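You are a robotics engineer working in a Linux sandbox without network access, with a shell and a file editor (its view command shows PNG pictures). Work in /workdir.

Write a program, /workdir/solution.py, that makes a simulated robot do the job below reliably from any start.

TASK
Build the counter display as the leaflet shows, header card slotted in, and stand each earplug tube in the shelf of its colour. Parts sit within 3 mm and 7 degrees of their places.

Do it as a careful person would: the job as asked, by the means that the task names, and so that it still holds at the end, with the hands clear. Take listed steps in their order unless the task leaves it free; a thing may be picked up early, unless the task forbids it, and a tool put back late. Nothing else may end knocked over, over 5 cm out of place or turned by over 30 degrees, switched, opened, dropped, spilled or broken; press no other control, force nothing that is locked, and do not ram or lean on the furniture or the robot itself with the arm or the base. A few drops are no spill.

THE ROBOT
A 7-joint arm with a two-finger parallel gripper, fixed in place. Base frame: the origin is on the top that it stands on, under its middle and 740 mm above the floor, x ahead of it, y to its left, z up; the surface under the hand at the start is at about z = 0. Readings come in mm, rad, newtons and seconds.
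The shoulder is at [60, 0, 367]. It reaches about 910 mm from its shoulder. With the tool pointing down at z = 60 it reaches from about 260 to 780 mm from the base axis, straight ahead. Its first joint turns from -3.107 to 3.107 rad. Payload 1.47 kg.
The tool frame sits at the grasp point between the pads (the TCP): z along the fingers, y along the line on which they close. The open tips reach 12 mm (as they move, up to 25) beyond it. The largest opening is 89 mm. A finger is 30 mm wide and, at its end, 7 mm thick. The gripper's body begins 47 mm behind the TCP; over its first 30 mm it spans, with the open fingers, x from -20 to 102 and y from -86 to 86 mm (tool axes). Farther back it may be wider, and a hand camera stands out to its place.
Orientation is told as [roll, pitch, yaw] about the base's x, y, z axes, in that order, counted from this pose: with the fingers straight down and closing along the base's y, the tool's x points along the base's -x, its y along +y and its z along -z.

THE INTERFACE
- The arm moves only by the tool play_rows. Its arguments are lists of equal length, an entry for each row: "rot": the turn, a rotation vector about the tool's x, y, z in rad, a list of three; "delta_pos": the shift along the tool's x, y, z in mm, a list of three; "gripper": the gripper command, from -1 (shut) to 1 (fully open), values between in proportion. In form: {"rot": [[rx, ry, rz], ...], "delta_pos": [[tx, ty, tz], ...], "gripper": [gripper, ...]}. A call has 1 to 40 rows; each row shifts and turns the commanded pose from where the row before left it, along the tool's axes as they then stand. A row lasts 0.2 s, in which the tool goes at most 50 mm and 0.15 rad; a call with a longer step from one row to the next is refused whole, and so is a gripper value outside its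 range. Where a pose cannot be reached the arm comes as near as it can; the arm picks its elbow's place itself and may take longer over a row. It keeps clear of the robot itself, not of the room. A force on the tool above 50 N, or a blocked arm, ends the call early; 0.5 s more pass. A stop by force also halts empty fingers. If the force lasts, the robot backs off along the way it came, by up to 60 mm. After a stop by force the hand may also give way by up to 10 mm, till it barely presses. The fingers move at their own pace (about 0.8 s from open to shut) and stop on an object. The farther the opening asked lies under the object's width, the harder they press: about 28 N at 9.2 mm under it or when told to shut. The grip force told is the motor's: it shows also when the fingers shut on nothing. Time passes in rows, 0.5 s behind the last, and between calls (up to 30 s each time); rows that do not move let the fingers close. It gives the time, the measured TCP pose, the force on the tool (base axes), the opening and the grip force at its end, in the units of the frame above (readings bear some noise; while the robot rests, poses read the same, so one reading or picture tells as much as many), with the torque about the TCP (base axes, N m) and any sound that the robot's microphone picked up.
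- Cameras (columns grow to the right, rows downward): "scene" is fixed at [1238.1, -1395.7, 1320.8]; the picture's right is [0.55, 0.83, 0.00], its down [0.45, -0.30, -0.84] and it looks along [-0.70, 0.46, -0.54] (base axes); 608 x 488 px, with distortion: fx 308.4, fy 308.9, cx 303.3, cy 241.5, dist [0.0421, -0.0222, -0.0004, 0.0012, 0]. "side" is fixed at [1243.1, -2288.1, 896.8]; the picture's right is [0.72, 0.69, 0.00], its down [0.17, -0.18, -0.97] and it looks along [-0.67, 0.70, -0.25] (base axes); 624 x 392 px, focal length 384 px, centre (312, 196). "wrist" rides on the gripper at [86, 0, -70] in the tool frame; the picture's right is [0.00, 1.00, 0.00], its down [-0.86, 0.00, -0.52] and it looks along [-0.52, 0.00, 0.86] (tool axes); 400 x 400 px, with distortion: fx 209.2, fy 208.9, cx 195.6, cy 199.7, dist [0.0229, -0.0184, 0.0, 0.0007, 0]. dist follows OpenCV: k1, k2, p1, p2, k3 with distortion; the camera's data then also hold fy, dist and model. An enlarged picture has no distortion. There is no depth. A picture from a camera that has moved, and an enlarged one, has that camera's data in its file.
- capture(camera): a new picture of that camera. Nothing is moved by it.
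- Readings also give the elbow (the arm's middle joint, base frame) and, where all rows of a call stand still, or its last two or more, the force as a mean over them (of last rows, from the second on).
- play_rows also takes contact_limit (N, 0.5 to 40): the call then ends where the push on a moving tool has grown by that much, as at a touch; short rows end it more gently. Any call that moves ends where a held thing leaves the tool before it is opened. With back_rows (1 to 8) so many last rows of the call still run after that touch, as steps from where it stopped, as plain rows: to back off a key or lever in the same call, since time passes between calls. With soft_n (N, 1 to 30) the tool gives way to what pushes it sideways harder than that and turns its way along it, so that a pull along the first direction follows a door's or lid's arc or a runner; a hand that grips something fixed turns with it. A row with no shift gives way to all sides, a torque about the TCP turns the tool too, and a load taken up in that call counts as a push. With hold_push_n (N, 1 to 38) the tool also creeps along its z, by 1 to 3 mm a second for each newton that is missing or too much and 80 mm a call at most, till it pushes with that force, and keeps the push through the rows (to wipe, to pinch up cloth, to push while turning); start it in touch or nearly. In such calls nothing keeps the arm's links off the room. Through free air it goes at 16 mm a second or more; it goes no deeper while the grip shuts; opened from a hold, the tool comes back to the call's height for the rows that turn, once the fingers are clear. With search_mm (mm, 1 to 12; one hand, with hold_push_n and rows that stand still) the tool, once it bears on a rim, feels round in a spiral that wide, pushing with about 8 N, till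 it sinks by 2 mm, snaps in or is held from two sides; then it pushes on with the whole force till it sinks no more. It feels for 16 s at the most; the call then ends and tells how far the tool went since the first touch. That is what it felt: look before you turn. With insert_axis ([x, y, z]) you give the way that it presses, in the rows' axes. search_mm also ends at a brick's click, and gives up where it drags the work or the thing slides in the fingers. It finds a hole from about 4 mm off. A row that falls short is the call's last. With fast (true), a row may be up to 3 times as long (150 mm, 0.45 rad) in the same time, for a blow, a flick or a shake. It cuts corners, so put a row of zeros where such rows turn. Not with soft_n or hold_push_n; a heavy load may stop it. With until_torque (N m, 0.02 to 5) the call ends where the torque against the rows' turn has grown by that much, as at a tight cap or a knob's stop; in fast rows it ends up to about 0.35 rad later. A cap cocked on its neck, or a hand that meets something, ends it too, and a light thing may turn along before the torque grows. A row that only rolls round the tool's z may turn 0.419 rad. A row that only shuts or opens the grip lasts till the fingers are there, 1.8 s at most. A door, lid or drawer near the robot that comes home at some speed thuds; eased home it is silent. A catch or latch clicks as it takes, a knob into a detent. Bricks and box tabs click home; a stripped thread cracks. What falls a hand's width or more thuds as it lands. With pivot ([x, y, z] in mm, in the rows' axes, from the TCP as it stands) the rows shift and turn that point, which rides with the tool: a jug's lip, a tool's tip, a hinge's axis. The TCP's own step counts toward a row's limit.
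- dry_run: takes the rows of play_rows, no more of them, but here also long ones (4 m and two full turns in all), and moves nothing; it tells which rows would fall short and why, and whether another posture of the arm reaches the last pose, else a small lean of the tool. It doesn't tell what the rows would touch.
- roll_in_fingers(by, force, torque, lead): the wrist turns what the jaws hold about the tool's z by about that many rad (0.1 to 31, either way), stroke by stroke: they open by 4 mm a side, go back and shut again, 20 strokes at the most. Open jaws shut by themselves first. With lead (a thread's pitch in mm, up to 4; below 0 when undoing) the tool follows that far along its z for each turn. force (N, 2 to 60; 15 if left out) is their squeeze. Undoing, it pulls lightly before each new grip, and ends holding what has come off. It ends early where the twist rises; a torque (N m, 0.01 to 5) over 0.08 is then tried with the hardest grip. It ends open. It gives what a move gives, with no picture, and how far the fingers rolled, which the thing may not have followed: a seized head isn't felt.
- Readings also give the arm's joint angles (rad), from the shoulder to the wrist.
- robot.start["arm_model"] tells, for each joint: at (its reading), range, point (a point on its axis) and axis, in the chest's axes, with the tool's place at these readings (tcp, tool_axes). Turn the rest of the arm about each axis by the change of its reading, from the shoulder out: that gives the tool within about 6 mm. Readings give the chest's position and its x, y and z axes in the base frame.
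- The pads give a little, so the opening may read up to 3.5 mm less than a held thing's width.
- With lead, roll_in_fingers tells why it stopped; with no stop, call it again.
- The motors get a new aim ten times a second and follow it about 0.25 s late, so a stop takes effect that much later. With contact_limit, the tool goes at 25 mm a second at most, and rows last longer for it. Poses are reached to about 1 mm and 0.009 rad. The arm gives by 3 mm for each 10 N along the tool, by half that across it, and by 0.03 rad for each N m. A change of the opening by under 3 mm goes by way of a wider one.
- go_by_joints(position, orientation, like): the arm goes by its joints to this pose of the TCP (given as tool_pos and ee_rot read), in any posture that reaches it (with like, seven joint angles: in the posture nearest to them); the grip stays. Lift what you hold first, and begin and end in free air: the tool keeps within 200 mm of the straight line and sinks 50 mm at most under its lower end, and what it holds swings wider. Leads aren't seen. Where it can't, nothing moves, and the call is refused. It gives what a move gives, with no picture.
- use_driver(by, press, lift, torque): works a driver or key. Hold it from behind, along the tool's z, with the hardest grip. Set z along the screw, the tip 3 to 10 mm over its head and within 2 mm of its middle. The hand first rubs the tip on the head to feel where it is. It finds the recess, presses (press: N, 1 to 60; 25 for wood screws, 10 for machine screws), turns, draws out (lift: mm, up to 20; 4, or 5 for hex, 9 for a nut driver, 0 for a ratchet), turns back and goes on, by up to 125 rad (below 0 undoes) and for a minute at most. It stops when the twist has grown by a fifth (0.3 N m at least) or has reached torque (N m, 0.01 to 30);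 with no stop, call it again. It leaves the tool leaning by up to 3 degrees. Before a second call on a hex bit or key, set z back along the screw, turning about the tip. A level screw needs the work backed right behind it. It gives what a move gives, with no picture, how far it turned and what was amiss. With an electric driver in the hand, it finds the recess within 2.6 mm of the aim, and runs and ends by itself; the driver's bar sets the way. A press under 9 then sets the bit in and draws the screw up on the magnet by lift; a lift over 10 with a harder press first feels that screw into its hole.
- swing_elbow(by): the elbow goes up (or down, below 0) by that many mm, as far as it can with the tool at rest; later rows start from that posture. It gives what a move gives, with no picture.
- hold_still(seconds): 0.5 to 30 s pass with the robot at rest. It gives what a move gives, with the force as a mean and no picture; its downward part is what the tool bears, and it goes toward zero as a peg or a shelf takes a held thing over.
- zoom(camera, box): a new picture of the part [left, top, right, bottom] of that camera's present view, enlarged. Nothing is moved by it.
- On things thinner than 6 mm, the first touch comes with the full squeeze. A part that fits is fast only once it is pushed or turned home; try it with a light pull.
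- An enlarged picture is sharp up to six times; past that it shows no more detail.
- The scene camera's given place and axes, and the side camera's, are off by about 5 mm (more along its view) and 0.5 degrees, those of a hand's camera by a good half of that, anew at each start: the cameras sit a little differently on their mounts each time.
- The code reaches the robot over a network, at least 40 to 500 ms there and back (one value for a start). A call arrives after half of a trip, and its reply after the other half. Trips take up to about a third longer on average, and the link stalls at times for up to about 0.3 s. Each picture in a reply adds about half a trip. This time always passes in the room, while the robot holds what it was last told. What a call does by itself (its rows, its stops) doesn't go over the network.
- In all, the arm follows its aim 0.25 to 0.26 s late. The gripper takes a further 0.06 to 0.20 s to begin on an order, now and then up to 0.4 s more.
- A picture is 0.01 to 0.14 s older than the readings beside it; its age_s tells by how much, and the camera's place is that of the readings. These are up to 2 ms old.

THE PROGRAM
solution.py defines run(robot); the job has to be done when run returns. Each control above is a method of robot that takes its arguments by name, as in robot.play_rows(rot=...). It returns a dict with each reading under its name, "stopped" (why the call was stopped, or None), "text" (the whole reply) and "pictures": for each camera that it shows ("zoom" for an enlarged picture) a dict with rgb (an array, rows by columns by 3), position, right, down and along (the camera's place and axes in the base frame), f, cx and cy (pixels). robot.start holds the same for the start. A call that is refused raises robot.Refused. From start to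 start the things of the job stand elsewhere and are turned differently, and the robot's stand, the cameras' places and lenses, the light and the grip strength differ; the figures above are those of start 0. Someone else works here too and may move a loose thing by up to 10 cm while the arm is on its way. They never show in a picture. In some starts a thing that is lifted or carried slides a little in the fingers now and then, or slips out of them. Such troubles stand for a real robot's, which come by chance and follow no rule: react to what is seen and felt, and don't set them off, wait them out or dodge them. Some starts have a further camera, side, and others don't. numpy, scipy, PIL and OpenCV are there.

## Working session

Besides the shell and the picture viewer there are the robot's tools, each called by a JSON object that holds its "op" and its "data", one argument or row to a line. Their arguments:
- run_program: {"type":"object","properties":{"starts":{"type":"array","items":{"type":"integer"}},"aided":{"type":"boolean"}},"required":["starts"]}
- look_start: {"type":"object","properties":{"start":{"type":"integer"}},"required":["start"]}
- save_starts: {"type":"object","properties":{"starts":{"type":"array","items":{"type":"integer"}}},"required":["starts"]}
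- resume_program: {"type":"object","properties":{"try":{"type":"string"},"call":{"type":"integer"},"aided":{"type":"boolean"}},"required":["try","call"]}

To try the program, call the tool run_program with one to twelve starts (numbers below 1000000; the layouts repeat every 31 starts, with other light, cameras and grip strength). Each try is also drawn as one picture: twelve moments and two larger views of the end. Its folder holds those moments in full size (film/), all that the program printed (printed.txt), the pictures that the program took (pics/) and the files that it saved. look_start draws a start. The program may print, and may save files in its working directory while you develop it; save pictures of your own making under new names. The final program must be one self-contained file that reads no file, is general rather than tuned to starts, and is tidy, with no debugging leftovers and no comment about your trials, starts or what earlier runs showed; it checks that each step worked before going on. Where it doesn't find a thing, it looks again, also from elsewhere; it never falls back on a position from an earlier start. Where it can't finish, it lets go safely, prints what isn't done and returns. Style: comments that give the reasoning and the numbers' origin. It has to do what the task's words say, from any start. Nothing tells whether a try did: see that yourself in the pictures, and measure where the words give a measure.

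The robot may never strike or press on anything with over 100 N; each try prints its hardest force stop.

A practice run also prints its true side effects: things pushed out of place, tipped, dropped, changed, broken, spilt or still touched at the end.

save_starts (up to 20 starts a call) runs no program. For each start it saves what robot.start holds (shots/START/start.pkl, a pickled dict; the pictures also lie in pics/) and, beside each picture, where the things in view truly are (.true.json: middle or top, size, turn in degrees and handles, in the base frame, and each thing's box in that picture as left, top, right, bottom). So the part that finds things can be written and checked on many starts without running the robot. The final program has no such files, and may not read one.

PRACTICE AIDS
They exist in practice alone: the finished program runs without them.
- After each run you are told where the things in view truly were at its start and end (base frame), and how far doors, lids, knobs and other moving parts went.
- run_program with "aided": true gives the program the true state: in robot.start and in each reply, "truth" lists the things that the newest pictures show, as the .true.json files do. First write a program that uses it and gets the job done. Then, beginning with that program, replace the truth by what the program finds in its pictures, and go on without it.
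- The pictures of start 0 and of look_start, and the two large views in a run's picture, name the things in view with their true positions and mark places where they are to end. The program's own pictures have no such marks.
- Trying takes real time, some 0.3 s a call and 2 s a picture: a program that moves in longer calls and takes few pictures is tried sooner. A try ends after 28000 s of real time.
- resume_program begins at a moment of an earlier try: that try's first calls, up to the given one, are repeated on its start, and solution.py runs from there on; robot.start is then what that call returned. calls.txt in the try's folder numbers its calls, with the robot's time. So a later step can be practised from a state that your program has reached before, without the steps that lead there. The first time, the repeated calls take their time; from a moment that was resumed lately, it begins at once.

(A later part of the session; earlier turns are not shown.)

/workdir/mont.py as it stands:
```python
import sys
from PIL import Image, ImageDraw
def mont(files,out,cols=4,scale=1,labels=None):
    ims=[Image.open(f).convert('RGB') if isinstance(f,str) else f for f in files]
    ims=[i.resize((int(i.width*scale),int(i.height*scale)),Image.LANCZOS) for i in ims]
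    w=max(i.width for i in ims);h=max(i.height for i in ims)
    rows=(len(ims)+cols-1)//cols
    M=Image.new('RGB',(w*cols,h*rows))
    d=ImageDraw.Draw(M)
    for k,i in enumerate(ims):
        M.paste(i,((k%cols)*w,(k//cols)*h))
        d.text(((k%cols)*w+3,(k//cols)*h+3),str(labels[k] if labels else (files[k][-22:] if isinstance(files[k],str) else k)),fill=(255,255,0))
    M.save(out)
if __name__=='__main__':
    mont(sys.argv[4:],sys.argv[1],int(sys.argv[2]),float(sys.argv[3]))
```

```bash
cd /workdir; cat > tab.py <<'E'
import json,pickle,glob,numpy as np
for i in range(31):
    th={}
    for f in glob.glob(f'shots/{i}/pics/*.true.json'):
        for t in json.load(open(f))['things']:
            th[(t['name'],tuple(t['centre']))]=t
    s=pickle.load(open(f'shots/{i}/start.pkl','rb'))
    h=[t for t in th.values() if t['name']=='header card'][0]
    a=np.radians(h['yaw']);R=np.array([[np.cos(a),np.sin(a)],[-np.sin(a),np.cos(a)]])
    c=np.array(h['centre'][:2])-R.T@[-210,112]
    L=lambda p:(R@(np.array(p[:2])-c)).round().astype(int).tolist()
    print(i,'board',c.round(),h['yaw'],'robot@',L([0,0]),'tool',s['tool_pos'],s['ee_rot'][2],'f',round(s['pictures']['wrist']['f']),s['pictures']['wrist']['rgb'].shape[:2])
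    o={}
    for t in th.values():
        o.setdefault(t['name'],[]).append(f"{L(t['centre'])+[int(t['centre'][2])]}"+(f"y{int((t['yaw']-h['yaw']+180)%360-180)}" if 'yaw' in t and (t['name']!='earplug tube' or t['tilt']) else '')+(f"T{t['tilt']}" if t.get('tilt') else '')+f"r{int(np.hypot(*t['centre'][:2]))}")
    for k in ['display shelf','earplug tube']: print('  ',k[-5:],len(o[k]),' '.join(o[k]).replace(', ',','))
    print('  ',' '.join(k[-6:]+':'+' '.join(x.split('r')[0] for x in v) for k,v in o.items() if k not in['display shelf','earplug tube','header card']).replace(', ',','))
E
python3 tab.py
```

```text
0 board [470. 230.] 0.0 robot@ [-470, -230] tool [488.7, 207.2, 336.5] 0.0 f 209 (400, 400)
   shelf 3 [225,30,19]y0r742 [177,137,19]y178r743 [225,-40,19]y0r720
    tube 6 [358,-60,27]r845 [240,-168,27]r712 [131,-110,38]r612 [321,-176,27]r792 [-83,-169,9]y178T90r391 [367,-172,27]r839
   d side:[-250,0,76]y0 [-170,0,76]y0 plinth:[0,0,19]y0  board:[0,0,12]y0 eaflet:[-7,273,133]y0
1 board [470. 130.] 0.0 robot@ [-470, -130] tool [256.8, 398.5, 344.8] -0.002 f 209 (400, 400)
   shelf 3 [225,30,19]y0r713 [275,97,19]y-12r778 [373,-114,8]y97r843
    tube 9 [276,-197,27]r749 [-287,-60,38]r195 [-208,62,38]r324 [-126,-19,38]r361 [100,115,38]r620 [132,103,38]r645 [155,-12,38]r636 [-271,176,27]r365 [-46,-112,38]r424
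   d side:[-250,0,76]y0 [-170,0,76]y0 eaflet:[-23,267,133]y1
2 board [424. -29.] -45.0 robot@ [-320, -280] tool [308.8, -234.7, 342.5] 0.0 f 209 (400, 400)
   shelf 3 [225,31,19]y0r627 [247,119,19]y-174r693 [225,-40,19]y0r595
    tube 8 [322,-156,27]r654 [-252,87,38]r373 [-90,109,38]r452 [119,83,38]r569 [302,-203,27]r626 [255,-183,27]r582 [-57,-169,27]r285 [384,-128,27]r720
   d side:[-250,0,76]y0 [-170,0,76]y0 plinth:[-1,0,19]y0  board:[-1,0,12]y0
3 board [470. 180.] 0.0 robot@ [-470, -180] tool [164.1, 317.6, 352.2] 0.0 f 209 (400, 400)
   shelf 3 [384,-64,13]y-110T7r861 [228,63,19]y-23r739 [225,-40,19]y0r708
    tube 9 [-35,-168,9]y7T90r435 [-201,75,38]r370 [-290,-71,38]r210 [-212,-44,38]r291 [313,170,9]y5T90r857 [-90,125,38]r487 [308,-137,38]r779 [-194,-110,38]r284 [-38,106,38]r518
   d side:[-250,0,76]y0 [-170,0,76]y0 towel:[-456,255,20]
4 board [424. -29.] -45.0 robot@ [-320, -280] tool [424.3, -184.6, 357.4] 0.0 f 209 (400, 400)
   shelf 3 [225,31,19]y0r627 [225,100,19]y0r664 [225,-40,19]y0r595
    tube 8 [322,-152,27]r654 [-38,-167,27]r303 [-126,-33,38]r314 [372,55,9]y-87T90r768 [257,-196,27]r583 [383,-134,27]r717 [-137,66,38]r391 [291,-82,38]r642
   d side:[-250,0,76]y0 [-170,0,76]y0 plinth:[-1,0,19]y0  board:[-1,0,12]y0
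5 board [424. -29.] -45.0 robot@ [-320, -280] tool [376.6, -219.2, 273.1] 0.0 f 209 (400, 400)
   shelf 3 [225,31,19]y0r627 [351,26,14]y-90T25r737 [225,-40,19]y0r595
    tube 7 [146,130,38]r620 [-144,-49,38]r290 [-52,-160,27]r294 [285,-158,27]r617 [-132,-8,38]r330 [395,-113,27]r734 [247,98,38]r681
   d side:[-250,0,76]y0 [-170,0,76]y0 plinth:[-1,0,19]y0  board:[-1,0,12]y0
6 board [ 280. -320.] -90.0 robot@ [-320, -280] tool [445.0, -128.2, 328.5] 0.002 f 209 (400, 400)
   shelf 3 [225,30,19]y0r626 [11,148,15]y0T31r541 [312,-38,19]y176r676
    tube 9 [348,-181,27]r675 [-308,65,38]r345 [-121,-85,38]r278 [-134,-44,38]r300 [390,-97,27]r733 [-137,51,38]r378 [354,22,27]r738 [-216,-18,38]r281 [288,-165,27]r618
   d side:[-250,0,76]y0 [-170,0,76]y0 eaflet:[-4,276,133]y-1
7 board [424. -29.] -45.0 robot@ [-320, -280] tool [456.7, -76.9, 300.5] 0.002 f 209 (400, 400)
   shelf 3 [257,29,19]y-177r654 [254,170,16]y87T5r729 [225,-40,19]y0r595
    tube 8 [371,-53,9]y-89T90r727 [-134,-38,38]r305 [-29,-171,27]r311 [255,-167,9]y-177T90r585 [131,-110,38]r481 [107,118,38]r583 [-76,-152,27]r275 [306,-181,27]r634
   d side:[-250,0,76]y0 [-170,0,76]y0 plinth:[-1,0,19]y0  board:[-1,0,12]y0
8 board [424. -29.] -45.0 robot@ [-320, -280] tool [458.2, -67.5, 302.2] 0.002 f 209 (400, 400)
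   shelf 3 [225,31,19]y0r627 [257,150,17]y93T6r719 [225,-40,19]y0r595
    tube 8 [101,113,38]r576 [-138,55,38]r381 [-120,-5,38]r340 [351,49,27]r747 [-60,-119,38]r306 [245,-194,27]r571 [-65,125,38]r478 [291,-168,27]r621
   d side:[-250,0,76]y0 [-170,0,76]y0 plinth:[-1,0,19]y0  board:[-1,0,12]y0
9 board [320. 280.] 0.0 robot@ [-320, -280] tool [421.5, 327.9, 336.4] 0.0 f 209 (400, 400)
   shelf 3 [397,-108,8]y114r737 [324,93,19]y36r744 [225,-40,19]y0r595
    tube 6 [174,39,38]r588 [-22,115,38]r494 [196,2,38]r588 [320,-135,38]r656 [235,-199,27]r560 [281,-210,27]r605
   d side:[-250,0,76]y0 [-170,0,76]y0 plinth:[0,0,19]y0  board:[0,0,12]y0 eaflet:[-41,256,133]y-1
10 board [424. -29.] -45.0 robot@ [-320, -280] tool [516.0, -138.7, 268.8] 0.002 f 209 (400, 400)
   shelf 3 [225,31,19]y0r627 [315,142,18]y143T9r762 [225,-40,19]y0r595
    tube 5 [264,-152,27]r597 [117,150,27]r613 [131,-110,38]r481 [-67,-124,38]r297 [385,-73,27]r734
   d side:[-250,0,76]y0 [-170,0,76]y0 plinth:[-1,0,19]y0  board:[-1,0,12]y0 eaflet:[0,270,133]y0
11 board [ 280. -120.] -90.0 robot@ [-120, -280] tool [454.9, 85.2, 271.8] 0.0 f 209 (400, 400)
   shelf 3 [245,24,19]y-174r475 [225,100,19]y0r513 [225,-40,19]y0r420
    tube 8 [365,21,27]r570 [-317,21,38]r359 [-225,33,38]r330 [356,-191,27]r484 [370,-47,9]y96T90r542 [334,-178,9]y-180T90r465 [-103,166,18]y-63T68r446 [274,-138,38]r418
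   d side:[-250,0,76]y0 [-170,0,76]y0 eaflet:[-33,275,133]y-2 towel:[-457,255,20]
12 board [320. 280.] 0.0 robot@ [-320, -280] tool [233.7, 459.2, 346.6] 0.0 f 209 (400, 400)
   shelf 3 [225,30,19]y0r626 [225,100,19]y0r664 [225,-40,19]y0r595
    tube 8 [350,-19,27]r719 [-208,-25,38]r278 [-87,-172,27]r256 [281,165,27]r747 [314,-182,27]r641 [356,-137,27]r690 [-137,-22,38]r316 [242,-155,27]r575
   d side:[-250,0,76]y0 [-170,0,76]y0 eaflet:[-31,255,133]y1 plinth:[0,0,19]y0
13 board [320. 280.] 0.0 robot@ [-320, -280] tool [453.4, 147.2, 315.4] -0.002 f 209 (400, 400)
   shelf 3 [225,30,19]y0r626 [198,119,19]y-178r653 [225,-40,19]y0r595
    tube 8 [368,26,9]y86T90r752 [-56,-162,27]r289 [-125,-30,38]r317 [326,-154,27]r658 [249,-167,27]r580 [337,-48,38]r696 [-73,-108,38]r300 [173,-110,38]r521
   d side:[-250,0,76]y0 [-170,0,76]y0 plinth:[0,0,19]y0  board:[0,0,12]y0
14 board [424. -29.] -45.0 robot@ [-320, -280] tool [516.8, 135.2, 252.1] 0.0 f 209 (400, 400)
   shelf 3 [225,31,19]y0r627 [252,97,19]y-4r685 [310,-179,8]y178r638
    tube 7 [236,-22,38]r613 [-120,66,38]r399 [-111,166,22]y-174T54r492 [380,-109,27]r720 [-70,-202,27]r262 [371,-13,9]y-100T90r740 [336,-130,38]r673
   d side:[-250,0,76]y0 [-170,0,76]y0 eaflet:[0,270,133]y0 plinth:[-1,0,19]y0  board:[-1,0,12]y0Traceback (most recent call last):
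  File "/workdir/tab.py", line 8, in <module>
    h=[t for t in th.values() if t['name']=='header card'][0]
      ~~~~~~~~~~~~~~~~~~~~~~~~~~~~~~~~~~~~~~~~~~~~~~~~~~~~^^^
IndexError: list index out of range
```

```bash
cd /workdir; python3 - <<'E'
s=open('tab.py').read()
s=s.replace("for i in range(31):","import sys\nfor i in range(int(sys.argv[1]),31):")
s=s.replace("""    h=[t for t in th.values() if t['name']=='header card'][0]
""","""    hs=[t for t in th.values() if t['name']=='stepped side'];h=hs[0]
""").replace("R.T@[-210,112]","R.T@[-250,0]").replace(",'header card']","]")
open('tab.py','w').write(s)
E
python3 tab.py 15
```

```text
Traceback (most recent call last):
  File "/workdir/tab.py", line 9, in <module>
    hs=[t for t in th.values() if t['name']=='stepped side'];h=hs[0]
                                                               ~~^^^
IndexError: list index out of range
```

```bash
cd /workdir; python3 - <<'E'
import json,glob
for f in glob.glob('shots/15/pics/*.true.json'):
    print(f)
    for t in json.load(open(f))['things']: print(t)
E
python3 - <<'E'
s=open('/workdir/tab.py').read()
s=s.replace("""hs=[t for t in th.values() if t['name']=='stepped side'];h=hs[0]
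""","""hs=[t for t in th.values() if t['name'] in('display plinth','display board','header card')]
    if not hs: print(i,'none');continue
    h=hs[0]
""").replace("R.T@[-250,0]","R.T@([-210,112] if h['name']=='header card' else [0,0])")
open('/workdir/tab.py','w').write(s)
E
cd /workdir; python3 tab.py 15
```

```text
shots/15/pics/000_wrist.true.json
{'name': 'display shelf', 'centre': [545.0, 310.0, 19.0], 'size': [180.0, 34.0, 15.0], 'yaw': 0.0, 'tilt': 0, 'foot_top_z': [11.0, 26.0], 'box': [301, 126, 348, 210]}
{'name': 'earplug tube', 'centre': [628.0, 81.0, 27.0], 'size': [18.0, 18.0, 54.0], 'yaw': -80.0, 'tilt': 0, 'foot_top_z': [0.0, 54.0], 'box': [205, 198, 214, 216]}
{'name': 'display shelf', 'centre': [545.0, 380.0, 19.0], 'size': [180.0, 34.0, 15.0], 'yaw': 0.0, 'tilt': 0, 'foot_top_z': [11.0, 26.0], 'box': [332, 126, 387, 210]}
{'name': 'earplug tube', 'centre': [717.0, 180.0, 27.0], 'size': [18.0, 18.0, 54.0], 'yaw': -48.0, 'tilt': 0, 'foot_top_z': [0.0, 54.0], 'box': [243, 229, 254, 246]}
{'name': 'earplug tube', 'centre': [579.0, 89.0, 27.0], 'size': [18.0, 18.0, 54.0], 'yaw': 138.0, 'tilt': 0, 'foot_top_z': [0.0, 54.0], 'box': [209, 179, 219, 196]}
{'name': 'display shelf', 'centre': [545.0, 240.0, 19.0], 'size': [180.0, 34.0, 15.0], 'yaw': 0.0, 'tilt': 0, 'foot_top_z': [11.0, 26.0], 'box': [271, 126, 309, 210]}
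{'name': 'earplug tube', 'centre': [577.0, 170.0, 38.0], 'size': [18.0, 18.0, 54.0], 'yaw': 0.0, 'tilt': 0, 'foot_top_z': [11.0, 65.0], 'box': [247, 182, 260, 198]}
{'name': 'earplug tube', 'centre': [336.0, 384.0, 38.0], 'size': [18.0, 18.0, 54.0], 'yaw': 105.0, 'tilt': 0, 'foot_top_z': [11.0, 65.0], 'box': [399, 45, 405, 57]}
{'name': 'earplug tube', 'centre': [685.0, 268.0, 27.0], 'size': [18.0, 18.0, 54.0], 'yaw': -88.0, 'tilt': 0, 'foot_top_z': [0.0, 54.0], 'box': [280, 218, 295, 235]}
{'name': 'display plinth', 'centre': [320.0, 280.0, 19.0], 'size': [190.0, 160.0, 16.0], 'yaw': 0.0, 'tilt': 0, 'foot_top_z': [11.0, 27.0], 'box': [281, -11, 407, 105]}
{'name': 'display board', 'centre': [320.0, 280.0, 12.0], 'size': [680.0, 280.0, 23.0], 'yaw': 0.0, 'tilt': 0, 'foot_top_z': [0.0, 23.0], 'box': [233, -11, 407, 215]}
shots/15/pics/000_scene.true.json
{'name': 'display shelf', 'centre': [545.0, 310.0, 19.0], 'size': [180.0, 34.0, 15.0], 'yaw': 0.0, 'tilt': 0, 'foot_top_z': [11.0, 26.0]}
{'name': 'earplug tube', 'centre': [628.0, 81.0, 27.0], 'size': [18.0, 18.0, 54.0], 'yaw': -80.0, 'tilt': 0, 'foot_top_z': [0.0, 54.0]}
{'name': 'display shelf', 'centre': [545.0, 380.0, 19.0], 'size': [180.0, 34.0, 15.0], 'yaw': 0.0, 'tilt': 0, 'foot_top_z': [11.0, 26.0]}
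{'name': 'earplug tube', 'centre': [717.0, 180.0, 27.0], 'size': [18.0, 18.0, 54.0], 'yaw': -48.0, 'tilt': 0, 'foot_top_z': [0.0, 54.0]}
{'name': 'earplug tube', 'centre': [579.0, 89.0, 27.0], 'size': [18.0, 18.0, 54.0], 'yaw': 138.0, 'tilt': 0, 'foot_top_z': [0.0, 54.0]}
{'name': 'display shelf', 'centre': [545.0, 240.0, 19.0], 'size': [180.0, 34.0, 15.0], 'yaw': 0.0, 'tilt': 0, 'foot_top_z': [11.0, 26.0]}
{'name': 'earplug tube', 'centre': [577.0, 170.0, 38.0], 'size': [18.0, 18.0, 54.0], 'yaw': 0.0, 'tilt': 0, 'foot_top_z': [11.0, 65.0]}
{'name': 'earplug tube', 'centre': [336.0, 384.0, 38.0], 'size': [18.0, 18.0, 54.0], 'yaw': 105.0, 'tilt': 0, 'foot_top_z': [11.0, 65.0]}
{'name': 'earplug tube', 'centre': [685.0, 268.0, 27.0], 'size': [18.0, 18.0, 54.0], 'yaw': -88.0, 'tilt': 0, 'foot_top_z': [0.0, 54.0]}
{'name': 'display plinth', 'centre': [320.0, 280.0, 19.0], 'size': [190.0, 160.0, 16.0], 'yaw': 0.0, 'tilt': 0, 'foot_top_z': [11.0, 27.0]}
{'name': 'display board', 'centre': [320.0, 280.0, 12.0], 'size': [680.0, 280.0, 23.0], 'yaw': 0.0, 'tilt': 0, 'foot_top_z': [0.0, 23.0]}
15 board [320. 280.] 0.0 robot@ [-320, -280] tool [460.4, 46.5, 348.5] -0.002 f 209 (400, 400)
   shelf 3 [225,30,19]y0r626 [225,100,19]y0r664 [225,-40,19]y0r595
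    tube 6 [308,-199,27]r633 [397,-100,27]r739 [259,-191,27]r585 [257,-110,38]r601 [16,104,38]r510 [365,-12,27]r735
   plinth:[0,0,19]y0  board:[0,0,12]y0
16 board [320. 280.] 0.0 robot@ [-320, -280] tool [529.4, -31.1, 257.0] -0.002 f 209 (400, 400)
   shelf 3 [225,30,19]y0r626 [271,116,19]y-166r711 [383,-105,8]y-109r724
    tube 9 [311,-77,38]r662 [-124,18,38]r356 [-88,-105,38]r290 [-207,23,38]r323 [304,-195,27]r629 [149,151,27]r636 [273,-38,38]r640 [-85,123,38]r466 [-33,-168,27]r308
   d side:[-250,0,76]y0 [-170,0,76]y0 r card:[-210,112,51]y0 plinth:[0,0,19]y0
17 board [320. 280.] 0.0 robot@ [-320, -280] tool [454.1, 280.4, 320.4] -0.001 f 209 (400, 400)
   shelf 3 [212,15,19]y179r608 [225,100,19]y0r664 [225,-40,19]y0r595
    tube 6 [377,-48,27]r734 [295,168,9]y-9T90r760 [237,154,27]r706 [379,-121,27]r716 [-36,121,38]r491 [-47,-163,27]r297
   d side:[-250,0,76]y0 [-170,0,76]y0 r card:[-210,112,51]y0 plinth:[0,0,19]y0  board:[0,0,12]y0 eaflet:[-5,278,133]y2
18 board [320. 280.] 0.0 robot@ [-320, -280] tool [459.4, 21.2, 303.3] -0.002 f 209 (400, 400)
   shelf 3 [225,30,19]y0r626 [130,126,19]y-4r606 [225,-40,19]y0r595
    tube 9 [367,4,27]r743 [-315,-9,38]r271 [-278,81,38]r363 [-127,44,38]r377 [226,-168,9]y-26T90r557 [362,-95,27]r706 [260,-216,9]y-163T90r583 [-134,-28,38]r313 [389,-141,27]r722
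   d side:[-250,0,76]y0 [-170,0,76]y0 r card:[-210,112,51]y0 plinth:[0,0,19]y0
19 board [ 280. -120.] -90.0 robot@ [-120, -280] tool [442.0, -137.4, 321.5] 0.002 f 209 (400, 400)
   shelf 3 [225,30,19]y0r463 [285,81,19]y-3r542 [353,-170,8]y-171r485
    tube 9 [381,-73,27]r542 [-204,-26,38]r267 [-313,-7,38]r334 [-214,54,38]r346 [290,139,38]r586 [237,162,27]r568 [257,-110,38]r413 [-305,-60,38]r287 [3,112,38]r410
   d side:[-250,0,76]y0 [-170,0,76]y0 r card:[-210,112,51]y0 eaflet:[-41,271,133]y2
20 board [ 280. -120.] -90.0 robot@ [-120, -280] tool [176.6, -360.0, 260.1] 0.0 f 209 (400, 400)
   shelf 3 [225,30,19]y0r463 [353,-55,14]y-87T20r523 [225,-40,19]y0r420
    tube 8 [150,124,38]r485 [-136,-8,38]r272 [1,111,38]r409 [-307,83,38]r408 [305,129,38]r589 [262,-207,27]r388 [280,173,27]r604 [215,137,38]r534
   d side:[-250,0,76]y0 [-170,0,76]y0 r card:[-210,112,51]y0 plinth:[0,0,19]y0  board:[0,0,12]y0
21 board [495. -99.] -45.0 robot@ [-420, -280] tool [462.9, -15.8, 342.2] 0.002 f 209 (400, 400)
   shelf 3 [257,36,19]y-174r747 [213,113,19]y9r745 [225,-40,19]y0r688
    tube 8 [321,-201,27]r745 [-320,75,38]r369 [-84,-171,27]r353 [367,-154,27]r797 [-17,134,38]r578 [390,-94,27]r831 [-285,-7,38]r305 [173,-110,38]r617
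   d side:[-250,0,76]y0 [-170,0,76]y0 r card:[-210,112,51]y0 plinth:[0,0,19]y0  board:[0,0,12]y0
22 board [320. 280.] 0.0 robot@ [-320, -280] tool [213.5, 311.4, 292.0] -0.002 f 209 (400, 400)
   shelf 3 [346,13,18]y-176T7r727 [225,100,19]y0r664 [225,-40,19]y0r595
    tube 8 [361,-64,27]r714 [-152,-110,38]r239 [-259,139,38]r423 [265,-210,27]r589 [-141,21,38]r350 [328,-151,27]r660 [-62,-174,27]r278 [259,-160,27]r591
   d side:[-250,0,76]y0 [-170,0,76]y0 r card:[-210,112,51]y0 plinth:[0,0,19]y0  board:[0,0,12]y0
23 board [420. 280.] 0.0 robot@ [-420, -280] tool [430.7, 74.6, 323.8] -0.002 f 209 (400, 400)
   shelf 3 [225,30,19]y0r715 [225,100,19]y0r748 [225,-40,19]y0r688
    tube 9 [367,-104,27]r806 [-315,74,38]r369 [-125,69,38]r456 [-236,-110,38]r250 [269,-160,27]r699 [299,-110,38]r738 [-75,-149,27]r369 [-131,-11,38]r394 [350,-195,27]r774
   d side:[-250,0,76]y0 [-170,0,76]y0 r card:[-210,112,51]y0 plinth:[0,0,19]y0
24 board [470. 230.] 0.0 robot@ [-470, -230] tool [253.1, 422.4, 277.2] 0.0 f 209 (400, 400)
   shelf 3 [225,30,19]y0r742 [225,100,19]y0r769 [225,-40,19]y0r720
    tube 9 [381,-30,27]r874 [-291,-53,38]r251 [-78,119,38]r524 [-311,39,38]r312 [284,-151,27]r758 [-123,-30,38]r400 [350,41,27]r863 [-213,-40,38]r319 [350,-117,27]r827
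   d side:[-250,0,76]y0 [-170,0,76]y0 r card:[-210,112,51]y0 eaflet:[25,279,133]y1
25 board [ 280. -120.] -90.0 robot@ [-120, -280] tool [273.8, -415.8, 305.4] 0.0 f 209 (400, 400)
   shelf 3 [225,30,19]y0r463 [250,87,19]y-180r521 [225,-40,19]y0r420
    tube 7 [351,-111,27]r500 [-305,172,9]y5T90r488 [362,22,27]r568 [308,-169,27]r442 [371,-65,27]r536 [-319,30,38]r368 [361,-28,27]r543
   d side:[-250,0,76]y0 [-170,0,76]y0 r card:[-210,112,51]y0 plinth:[0,0,19]y0  board:[0,0,12]y0 ma top:[559,204,42]y165
26 board [424. -29.] -45.0 robot@ [-320, -280] tool [460.1, -51.6, 351.8] 0.002 f 209 (400, 400)
   shelf 3 [225,31,19]y0r627 [288,164,16]y64T6r752 [225,-40,19]y0r595
    tube 8 [238,-191,27]r564 [-129,-66,38]r286 [-27,-210,27]r301 [367,29,9]y-91T90r753 [312,-154,27]r644 [394,-78,27]r742 [-62,-164,27]r282 [350,-62,27]r704
   d side:[-250,0,76]y0 [-170,0,76]y0 r card:[-210,112,51]y0 plinth:[-1,0,19]y0  board:[-1,0,12]y0
27 board [520. 130.] 0.0 robot@ [-520, -130] tool [401.4, -258.2, 313.9] 0.0 f 209 (400, 400)
   shelf 3 [225,30,19]y0r761 [225,100,19]y0r779 [225,-40,19]y0r750
    tube 5 [341,-162,27]r861 [-236,-110,38]r284 [220,168,9]y178T90r797 [-72,-107,38]r448 [-63,-199,27]r462
   d side:[-250,0,76]y0 [-170,0,76]y0 r card:[-210,112,51]y0
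28 board [424. -29.] -45.0 robot@ [-320, -280] tool [389.0, 321.3, 275.5] 0.0 f 209 (400, 400)
   shelf 3 [225,31,19]y0r627 [319,111,19]y-177r748 [225,-40,19]y0r595
    tube 9 [11,169,22]y-72T54r557 [-277,31,38]r313 [-248,187,27]r472 [-201,-12,38]r293 [396,-132,27]r731 [237,-168,9]y-176T90r568 [339,-126,38]r676 [-123,75,38]r405 [-38,-177,27]r300
   d side:[-250,0,76]y0 [-170,0,76]y0 r card:[-210,112,51]y0 towel:[-457,256,20]
29 board [320. 280.] 0.0 robot@ [-320, -280] tool [74.1, 355.1, 342.3] -0.002 f 209 (400, 400)
   shelf 3 [225,30,19]y0r626 [242,121,19]y9r690 [298,-27,19]y-174r667
    tube 9 [362,-84,27]r709 [-301,-6,38]r274 [-202,-15,38]r290 [-135,46,38]r374 [153,-22,38]r538 [-24,-135,38]r329 [262,-151,27]r596 [-48,169,20]y-97T63r524 [312,-205,27]r636
   d side:[-250,0,76]y0 [-170,0,76]y0 r card:[-210,112,51]y0 eaflet:[3,276,133]y-2
30 board [320. 280.] 0.0 robot@ [-320, -280] tool [301.1, 380.8, 265.3] -0.002 f 209 (400, 400)
   shelf 3 [225,30,19]y0r626 [311,132,19]y-138r753 [225,-40,19]y0r595
    tube 7 [215,-110,38]r561 [-64,-193,27]r270 [357,-11,27]r728 [131,-110,38]r481 [368,-50,9]y99T90r725 [-56,-118,38]r309 [253,-151,27]r587
   d side:[-250,0,76]y0 [-170,0,76]y0 r card:[-210,112,51]y0 eaflet:[-2,272,133]y-1 plinth:[0,0,19]y0  board:[0,0,12]y0
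```

{"op": "look_start", "data": {
  "start": 3
}}

```text
t: 0.0
tool_pos: [164.1, 317.6, 352.2]
ee_rot: [0.0, 0.0, 0.0]
force: [0.6, -0.2, -0.1]
moment: [0.02, 0.01, -0.01]
opening: 88.9
finger_force: 0.0
joint angles: [1.134, -0.483, 0.105, 2.423, 0.052, 1.201, -1.934]
elbow: [17.6, -76.5, 651.5]
chest position: [-0.0, -0.0, 367.0]
chest axes: [[1.0, -0.0004, 0.0], [0.0004, 1.0, 0.0], [0.0, 0.0, 1.0]]
pictures: runs/003_start3/pics/000_scene.png, runs/003_start3/pics/000_wrist.png, runs/003_start3/pics/000_side.png
```

```bash
cd /workdir; cat > lib0.py <<'E'
import numpy as np, cv2, pickle, json
from scipy.spatial.transform import Rotation as Rot
R0=np.diag([-1.,1,-1])
def rot_of(r):
    return Rot.from_euler('xyz',r['ee_rot']).as_matrix()@R0
def down(yaw,tilt=0.0,roll=0.0):
    return Rot.from_euler('z',yaw).as_matrix()@Rot.from_euler('y',tilt).as_matrix()@Rot.from_euler('x',roll).as_matrix()@R0
class A:
    def __init__(s,robot):
        s.robot=robot;s.r=robot.start;s.g=1.0
    @property
    def p(s): return np.array(s.r['tool_pos'],float)
    @property
    def R(s): return rot_of(s.r)
    def go(s,p,R=None,g=None,step=45,rstep=0.14,**kw):
        R=s.R if R is None else R
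        if g is not None:s.g=g
        p0,Ra=s.p,s.R
        rv=Rot.from_matrix(Ra.T@R).as_rotvec()
        n=max(1,int(np.ceil(max(np.linalg.norm(p-p0)/step,np.linalg.norm(rv)/rstep))))
        rot=[];dp=[]
        for i in range(n):
            Ri=Ra@Rot.from_rotvec(rv*i/n).as_matrix()
            dp.append((Ri.T@(np.array(p)-p0)/n).tolist());rot.append((rv/n).tolist())
        s.r=s.robot.play_rows(rot=rot,delta_pos=dp,gripper=[s.g]*n,**kw)
        print('go',np.round(p,1),'->',s.r['tool_pos'],s.r['ee_rot'],s.r['stopped'],s.r['force'],s.r['joint angles'],list(s.r.get('pictures',{}).keys()))
        return s.r
E
cat lib0.py > solution.py; cat >> solution.py <<'E'
def run(robot):
    a=A(robot)
    print(robot.start['text'])
    b=np.array([320.,280,0])
    a.go(np.array([a.p[0],a.p[1],380]))
    print(a.r['text'])
    a.go(b+[-10,130,330],down(np.pi/2,-0.35))
    r=robot.capture(camera='wrist'); print(r['text'])
    for box in ([50,30,200,180],[200,30,350,180],[50,130,200,280],[200,130,350,280]):
        r=robot.zoom(camera='wrist',box=box); print(r['text'],{k:v for k,v in r['pictures']['zoom'].items() if k!='rgb'},r['pictures']['zoom']['rgb'].shape)
    a.go(b+[100,0,250],down(0))
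    r=robot.capture(camera='wrist')
    r=robot.zoom(camera='wrist',box=[0,0,400,400]);print(r['pictures']['zoom']['rgb'].shape)
    r=robot.zoom(camera='wrist',box=[100,50,300,150]);print(r['pictures']['zoom']['rgb'].shape)
    r=robot.zoom(camera='wrist',box=[150,50,200,100]);print(r['pictures']['zoom']['rgb'].shape)
    a.go(b+[-150,0,280],down(0))
    r=robot.capture(camera='wrist')
    r=robot.zoom(camera='wrist',box=[50,0,350,300])
    r=robot.zoom(camera='scene',box=[200,150,400,350]);print(r['pictures']['zoom']['rgb'].shape)
E
```

```text
(no output)
```

{"op": "run_program", "data": {
  "starts": [12],
  "aided": true
}}

```text
start 12: the program ran to its end; ended at 12 s after 16 calls; force stops 0; side effects: none; picture: runs/004_start12/film.png
truly, at the start (base frame, mm): stepped side middle [70.0, 280.0, 76.0], turned 0.0 degrees; stepped side middle [150.0, 280.0, 76.0], turned 0.0 degrees; display shelf middle [545.0, 310.0, 19.0], turned 0.0 degrees; earplug tube middle [670.0, 261.0, 27.0], turned 83.0 degrees; earplug tube middle [112.0, 255.0, 38.0], turned -163.0 degrees; display shelf middle [545.0, 380.0, 19.0], turned 0.0 degrees; earplug tube middle [233.0, 108.0, 27.0], turned -128.0 degrees; earplug tube middle [601.0, 445.0, 27.0], turned -27.0 degrees; earplug tube middle [634.0, 98.0, 27.0], turned -135.0 degrees; display shelf middle [545.0, 240.0, 19.0], turned 0.0 degrees; earplug tube middle [676.0, 143.0, 27.0], turned -77.0 degrees; earplug tube middle [183.0, 258.0, 38.0], turned 97.0 degrees; earplug tube middle [562.0, 125.0, 27.0], turned -40.0 degrees; header card middle [110.0, 392.0, 51.0], turned 0.0 degrees; display leaflet middle [289.0, 535.0, 133.0], turned 1.0 degrees; display plinth middle [320.0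, 280.0, 19.0], turned 0.0 degrees
truly, at the end (base frame, mm): stepped side middle [70.0, 280.0, 76.0], turned 0.0 degrees; stepped side middle [150.0, 280.0, 76.0], turned 0.0 degrees; display shelf middle [545.0, 310.0, 19.0], turned 0.0 degrees; earplug tube middle [670.0, 261.0, 27.0], turned 83.0 degrees; earplug tube middle [8.0, 307.0, 38.0], turned -95.0 degrees; earplug tube middle [112.0, 255.0, 38.0], turned -163.0 degrees; display shelf middle [545.0, 380.0, 19.0], turned 0.0 degrees; earplug tube middle [233.0, 108.0, 27.0], turned -128.0 degrees; earplug tube middle [601.0, 445.0, 27.0], turned -27.0 degrees; earplug tube middle [634.0, 98.0, 27.0], turned -135.0 degrees; display shelf middle [545.0, 240.0, 19.0], turned 0.0 degrees; earplug tube middle [676.0, 143.0, 27.0], turned -77.0 degrees; earplug tube middle [183.0, 258.0, 38.0], turned 97.0 degrees; earplug tube middle [562.0, 125.0, 27.0], turned -40.0 degrees; header card middle [110.0, 392.0, 51.0], turned 0.0 degrees; display plinth middle [320.0, 280.0, 19.0], turned 0.0 degrees
.0, 0.0]
force: [-0.3, 0.4, -0.2]
moment: [0.02, 0.02, 0.02]
opening: 88.7
finger_force: 0.1
joint angles: [1.119, 0.059, 0.093, 1.916, -0.005, 1.168, -1.927]
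elbow: [86.4, 67.2, 658.7]
chest position: [-0.1, -0.0, 367.0]
chest axes: [[1.0, -0.0004, 0.0], [0.0004, 1.0, 0.0], [0.0, 0.0, 1.0]]
go [233.7 459.2 380. ] -> [233.2, 457.9, 379.1] [0.0, 0.0, 0.0] None [0.8, -0.4, 0.9] [1.114, 0.038, 0.098, 1.847, -0.003, 1.257, -1.929] []
t: 0.8
tool_pos: [233.2, 457.9, 379.1]
ee_rot: [0.0, 0.0, 0.0]
force: [0.8, -0.4, 0.9]
moment: [0.02, -0.01, -0.05]
opening: 88.7
finger_force: 0.0
joint angles: [1.114, 0.038, 0.098, 1.847, -0.003, 1.257, -1.929]
elbow: [81.9, 58.4, 655.2]
joints allow a turn about the tool's z of: [4.887, -1.047]
chest position: [-0.1, -0.0, 367.0]
chest axes: [[1.0, 0.0, 0.0], [0.0, 1.0, 0.0], [0.0, 0.0, 1.0]]
go [310. 410. 330.] -> [310.5, 411.0, 331.3] [-0.005, -0.353, 1.574] None [0.0, 0.1, 0.1] [-0.482, 1.319, 1.941, 2.194, -1.23, 1.368, -2.922] []
taken
2.66 times; it has an f, cx and cy of its own {'position': array([311.3, 305.9, 367.5]), 'right': array([-1.    ,  0.0028, -0.0038]), 'down': array([-0.0012,  0.6267,  0.7792]), 'along': array([ 0.0046,  0.7792, -0.6267]), 'f': 557.5, 'cx': 388.0, 'cy': 452.2, 'age_s': 0.043} (400, 400, 3)
2.67 times; it has an f, cx and cy of its own {'position': array([311.2, 305.9, 367.6]), 'right': array([-1.    ,  0.0033, -0.0038]), 'down': array([-0.0009,  0.6269,  0.7791]), 'along': array([ 0.005 ,  0.7791, -0.6268]), 'f': 557.7, 'cx': -11.0, 'cy': 452.2, 'age_s': 0.027} (400, 400, 3)
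2.67 times; it has an f, cx and cy of its own {'position': array([311.2, 306. , 367.6]), 'right': array([-1.    ,  0.0035, -0.0038]), 'down': array([-0.0008,  0.6269,  0.7791]), 'along': array([ 0.0051,  0.7791, -0.6269]), 'f': 558.7, 'cx': 387.4, 'cy': 185.9, 'age_s': 0.034} (400, 400, 3)
2.67 times; it has an f, cx and cy of its own {'position': array([311.4, 306. , 367.6]), 'right': array([-1.    ,  0.0034, -0.0038]), 'down': array([-0.0008,  0.6269,  0.7791]), 'along': array([ 0.0051,  0.7791, -0.6269]), 'f': 558.7, 'cx': -10.3, 'cy': 185.9, 'age_s': 0.051} (400, 400, 3)
go [420. 280. 250.] -> [418.2, 280.2, 249.5] [-0.007, 0.006, -0.005] None [-0.6, 0.0, 0.1] [-0.693, 1.087, 1.705, 2.117, -1.084, 1.438, -1.712] []
(400, 400, 3)
(400, 400, 3)
(400, 400, 3)
go [170. 280. 280.] -> [171.1, 277.3, 279.6] [0.004, -0.002, -0.001] None [-0.2, 0.3, -1.2] [-0.768, 1.084, 2.155, 2.613, -0.845, 1.408, -1.208] []
(486, 608, 3)
```

```bash
cd /workdir; ls -R runs/004_start12; cat runs/004_start12/calls.txt; python3 mont.py v/m.png 3 1.5 $(ls runs/004_start12/pics/*.png | tail -n +4 | head -6)
```

```text
runs/004_start12:
calls.txt
film
film.png
pics
printed.txt
solution.py

runs/004_start12/film:
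00_0s.png
01_0s.png
02_6s.png
03_6s.png
04_6s.png
05_6s.png
06_12s.png
07_12s.png
08_12s.png
09_12s.png
10_12s.png
11_12s.png

runs/004_start12/pics:
000_scene.json
000_scene.png
000_side.json
000_side.png
000_wrist.json
000_wrist.png
004_wrist.json
004_wrist.png
005_zoom.json
005_zoom.png
006_zoom.json
006_zoom.png
007_zoom.json
007_zoom.png
008_zoom.json
008_zoom.png
010_wrist.json
010_wrist.png
011_zoom.json
011_zoom.png
012_zoom.json
012_zoom.png
013_zoom.json
013_zoom.png
016_wrist.json
016_wrist.png
017_zoom.json
017_zoom.png
018_zoom.json
018_zoom.png
1 0.8 s play_rows
2 5.6 s play_rows
3 5.7 s capture
4 5.9 s zoom
5 6.0 s zoom
6 6.2 s zoom
7 6.3 s zoom
8 9.4 s play_rows
9 9.5 s capture
10 9.6 s zoom
11 9.8 s zoom
12 9.9 s zoom
13 11.9 s play_rows
14 12.0 s capture
15 12.1 s zoom
16 12.3 s zoom
```

View /workdir/v/m.png

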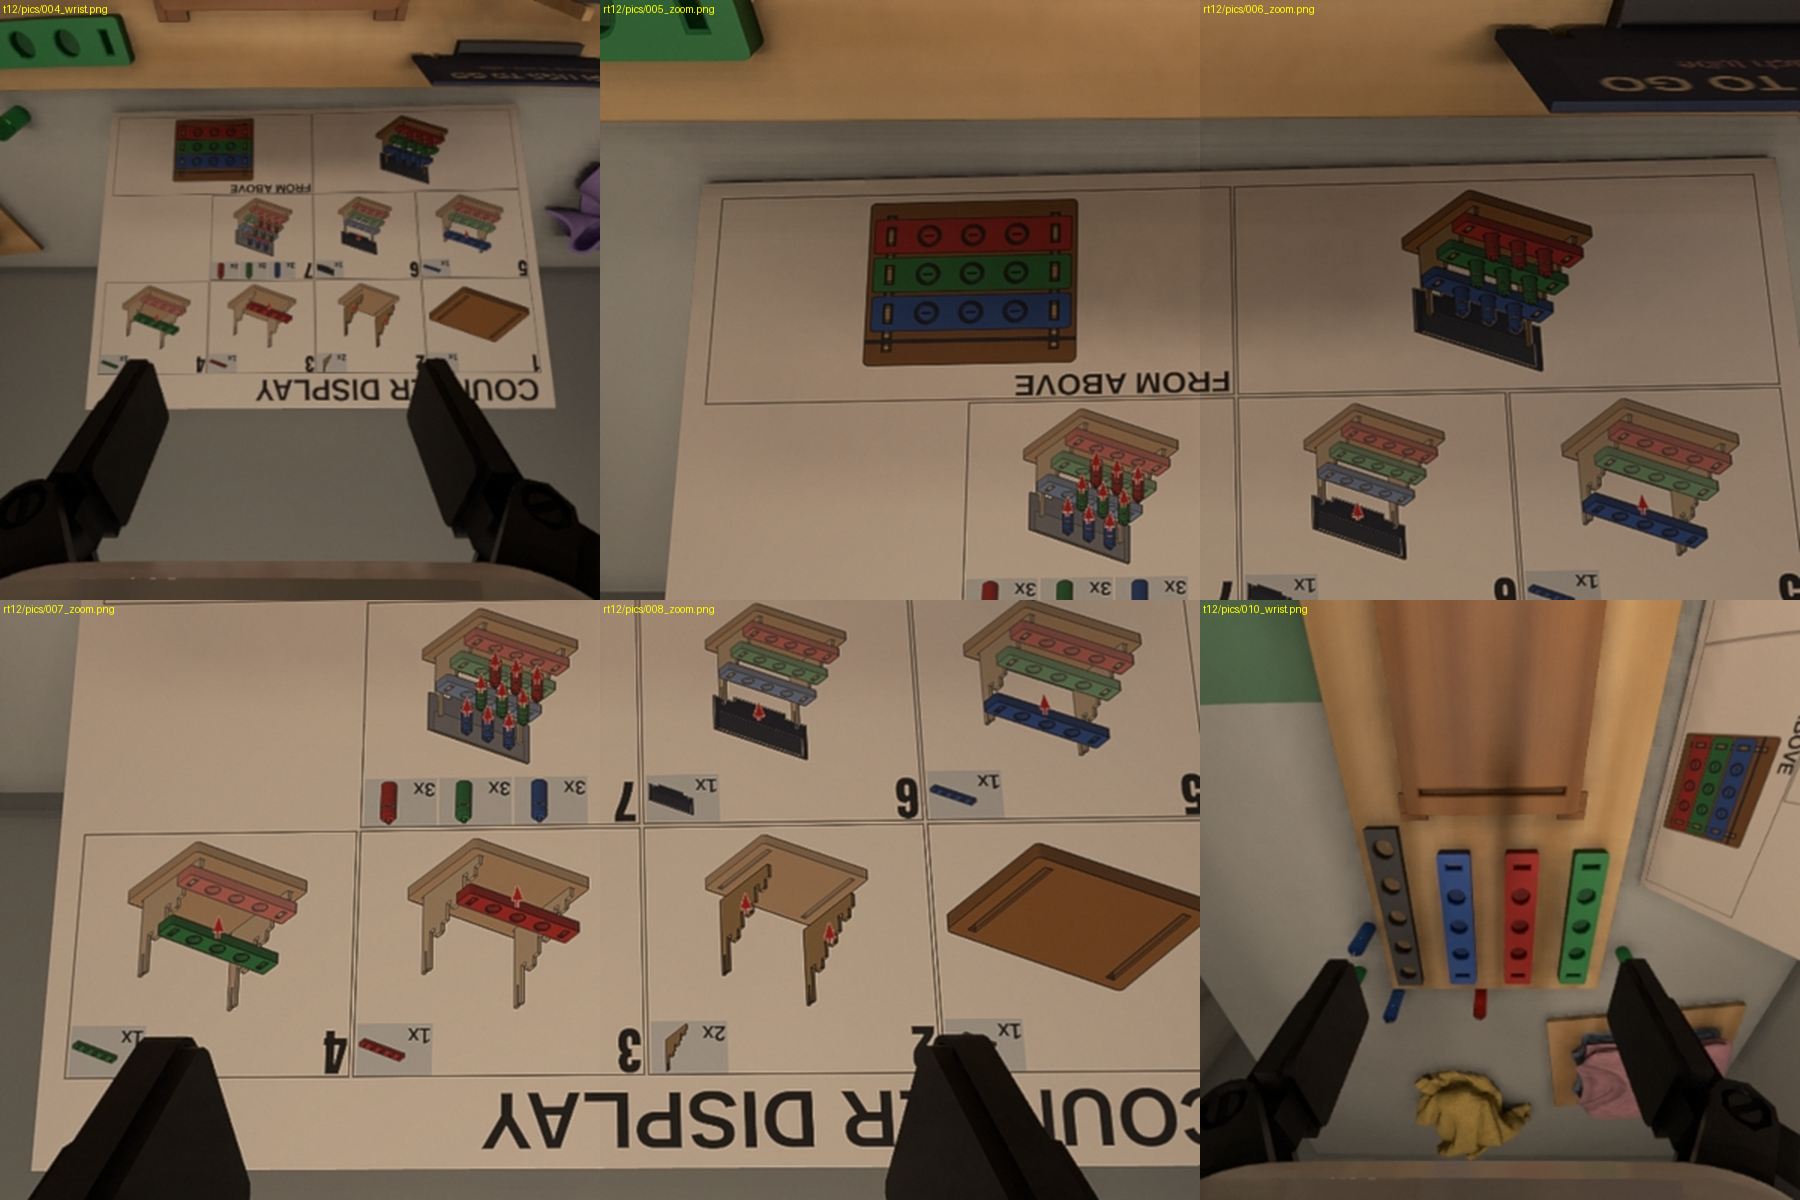

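View /workdir/runs/004_start12/film.png

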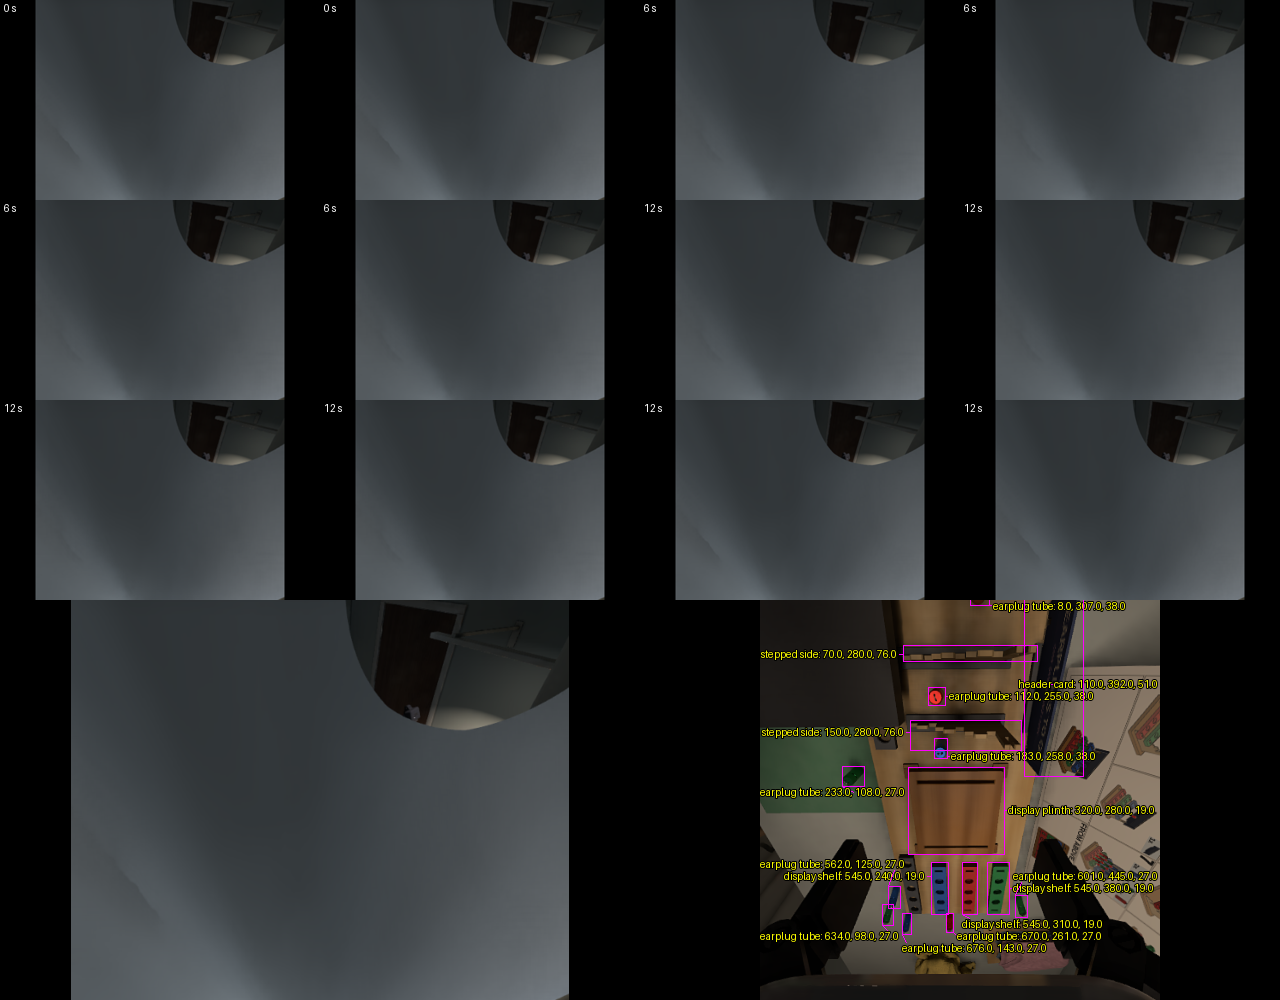

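```bash
cd /workdir; python3 mont.py v/m.png 3 1.5 $(ls runs/004_start12/pics/*.png | tail -n 6);  cat runs/004_start12/pics/01[1-3]*.json
```

```text
{"position": [333.7, 281.4, 320.2], "right": [0.0058, 1.0, -0.0081], "down": [0.8596, -0.0009, 0.511], "along": [0.511, -0.0099, -0.8595], "f": 203.8, "cx": 195.7, "cy": 199.5, "age_s": 0.05}{"position": [333.6, 281.3, 320.2], "right": [0.0052, 1.0, -0.0081], "down": [0.8594, -0.0003, 0.5112], "along": [0.5112, -0.0096, -0.8594], "f": 420.5, "cx": 191.4, "cy": 399.4, "age_s": 0.034}{"position": [333.5, 281.3, 320.2], "right": [0.0047, 1.0, -0.0081], "down": [0.8594, 0.0001, 0.5113], "along": [0.5113, -0.0094, -0.8594], "f": 1681.9, "cx": 365.1, "cy": 1198.2, "age_s": 0.051}
```

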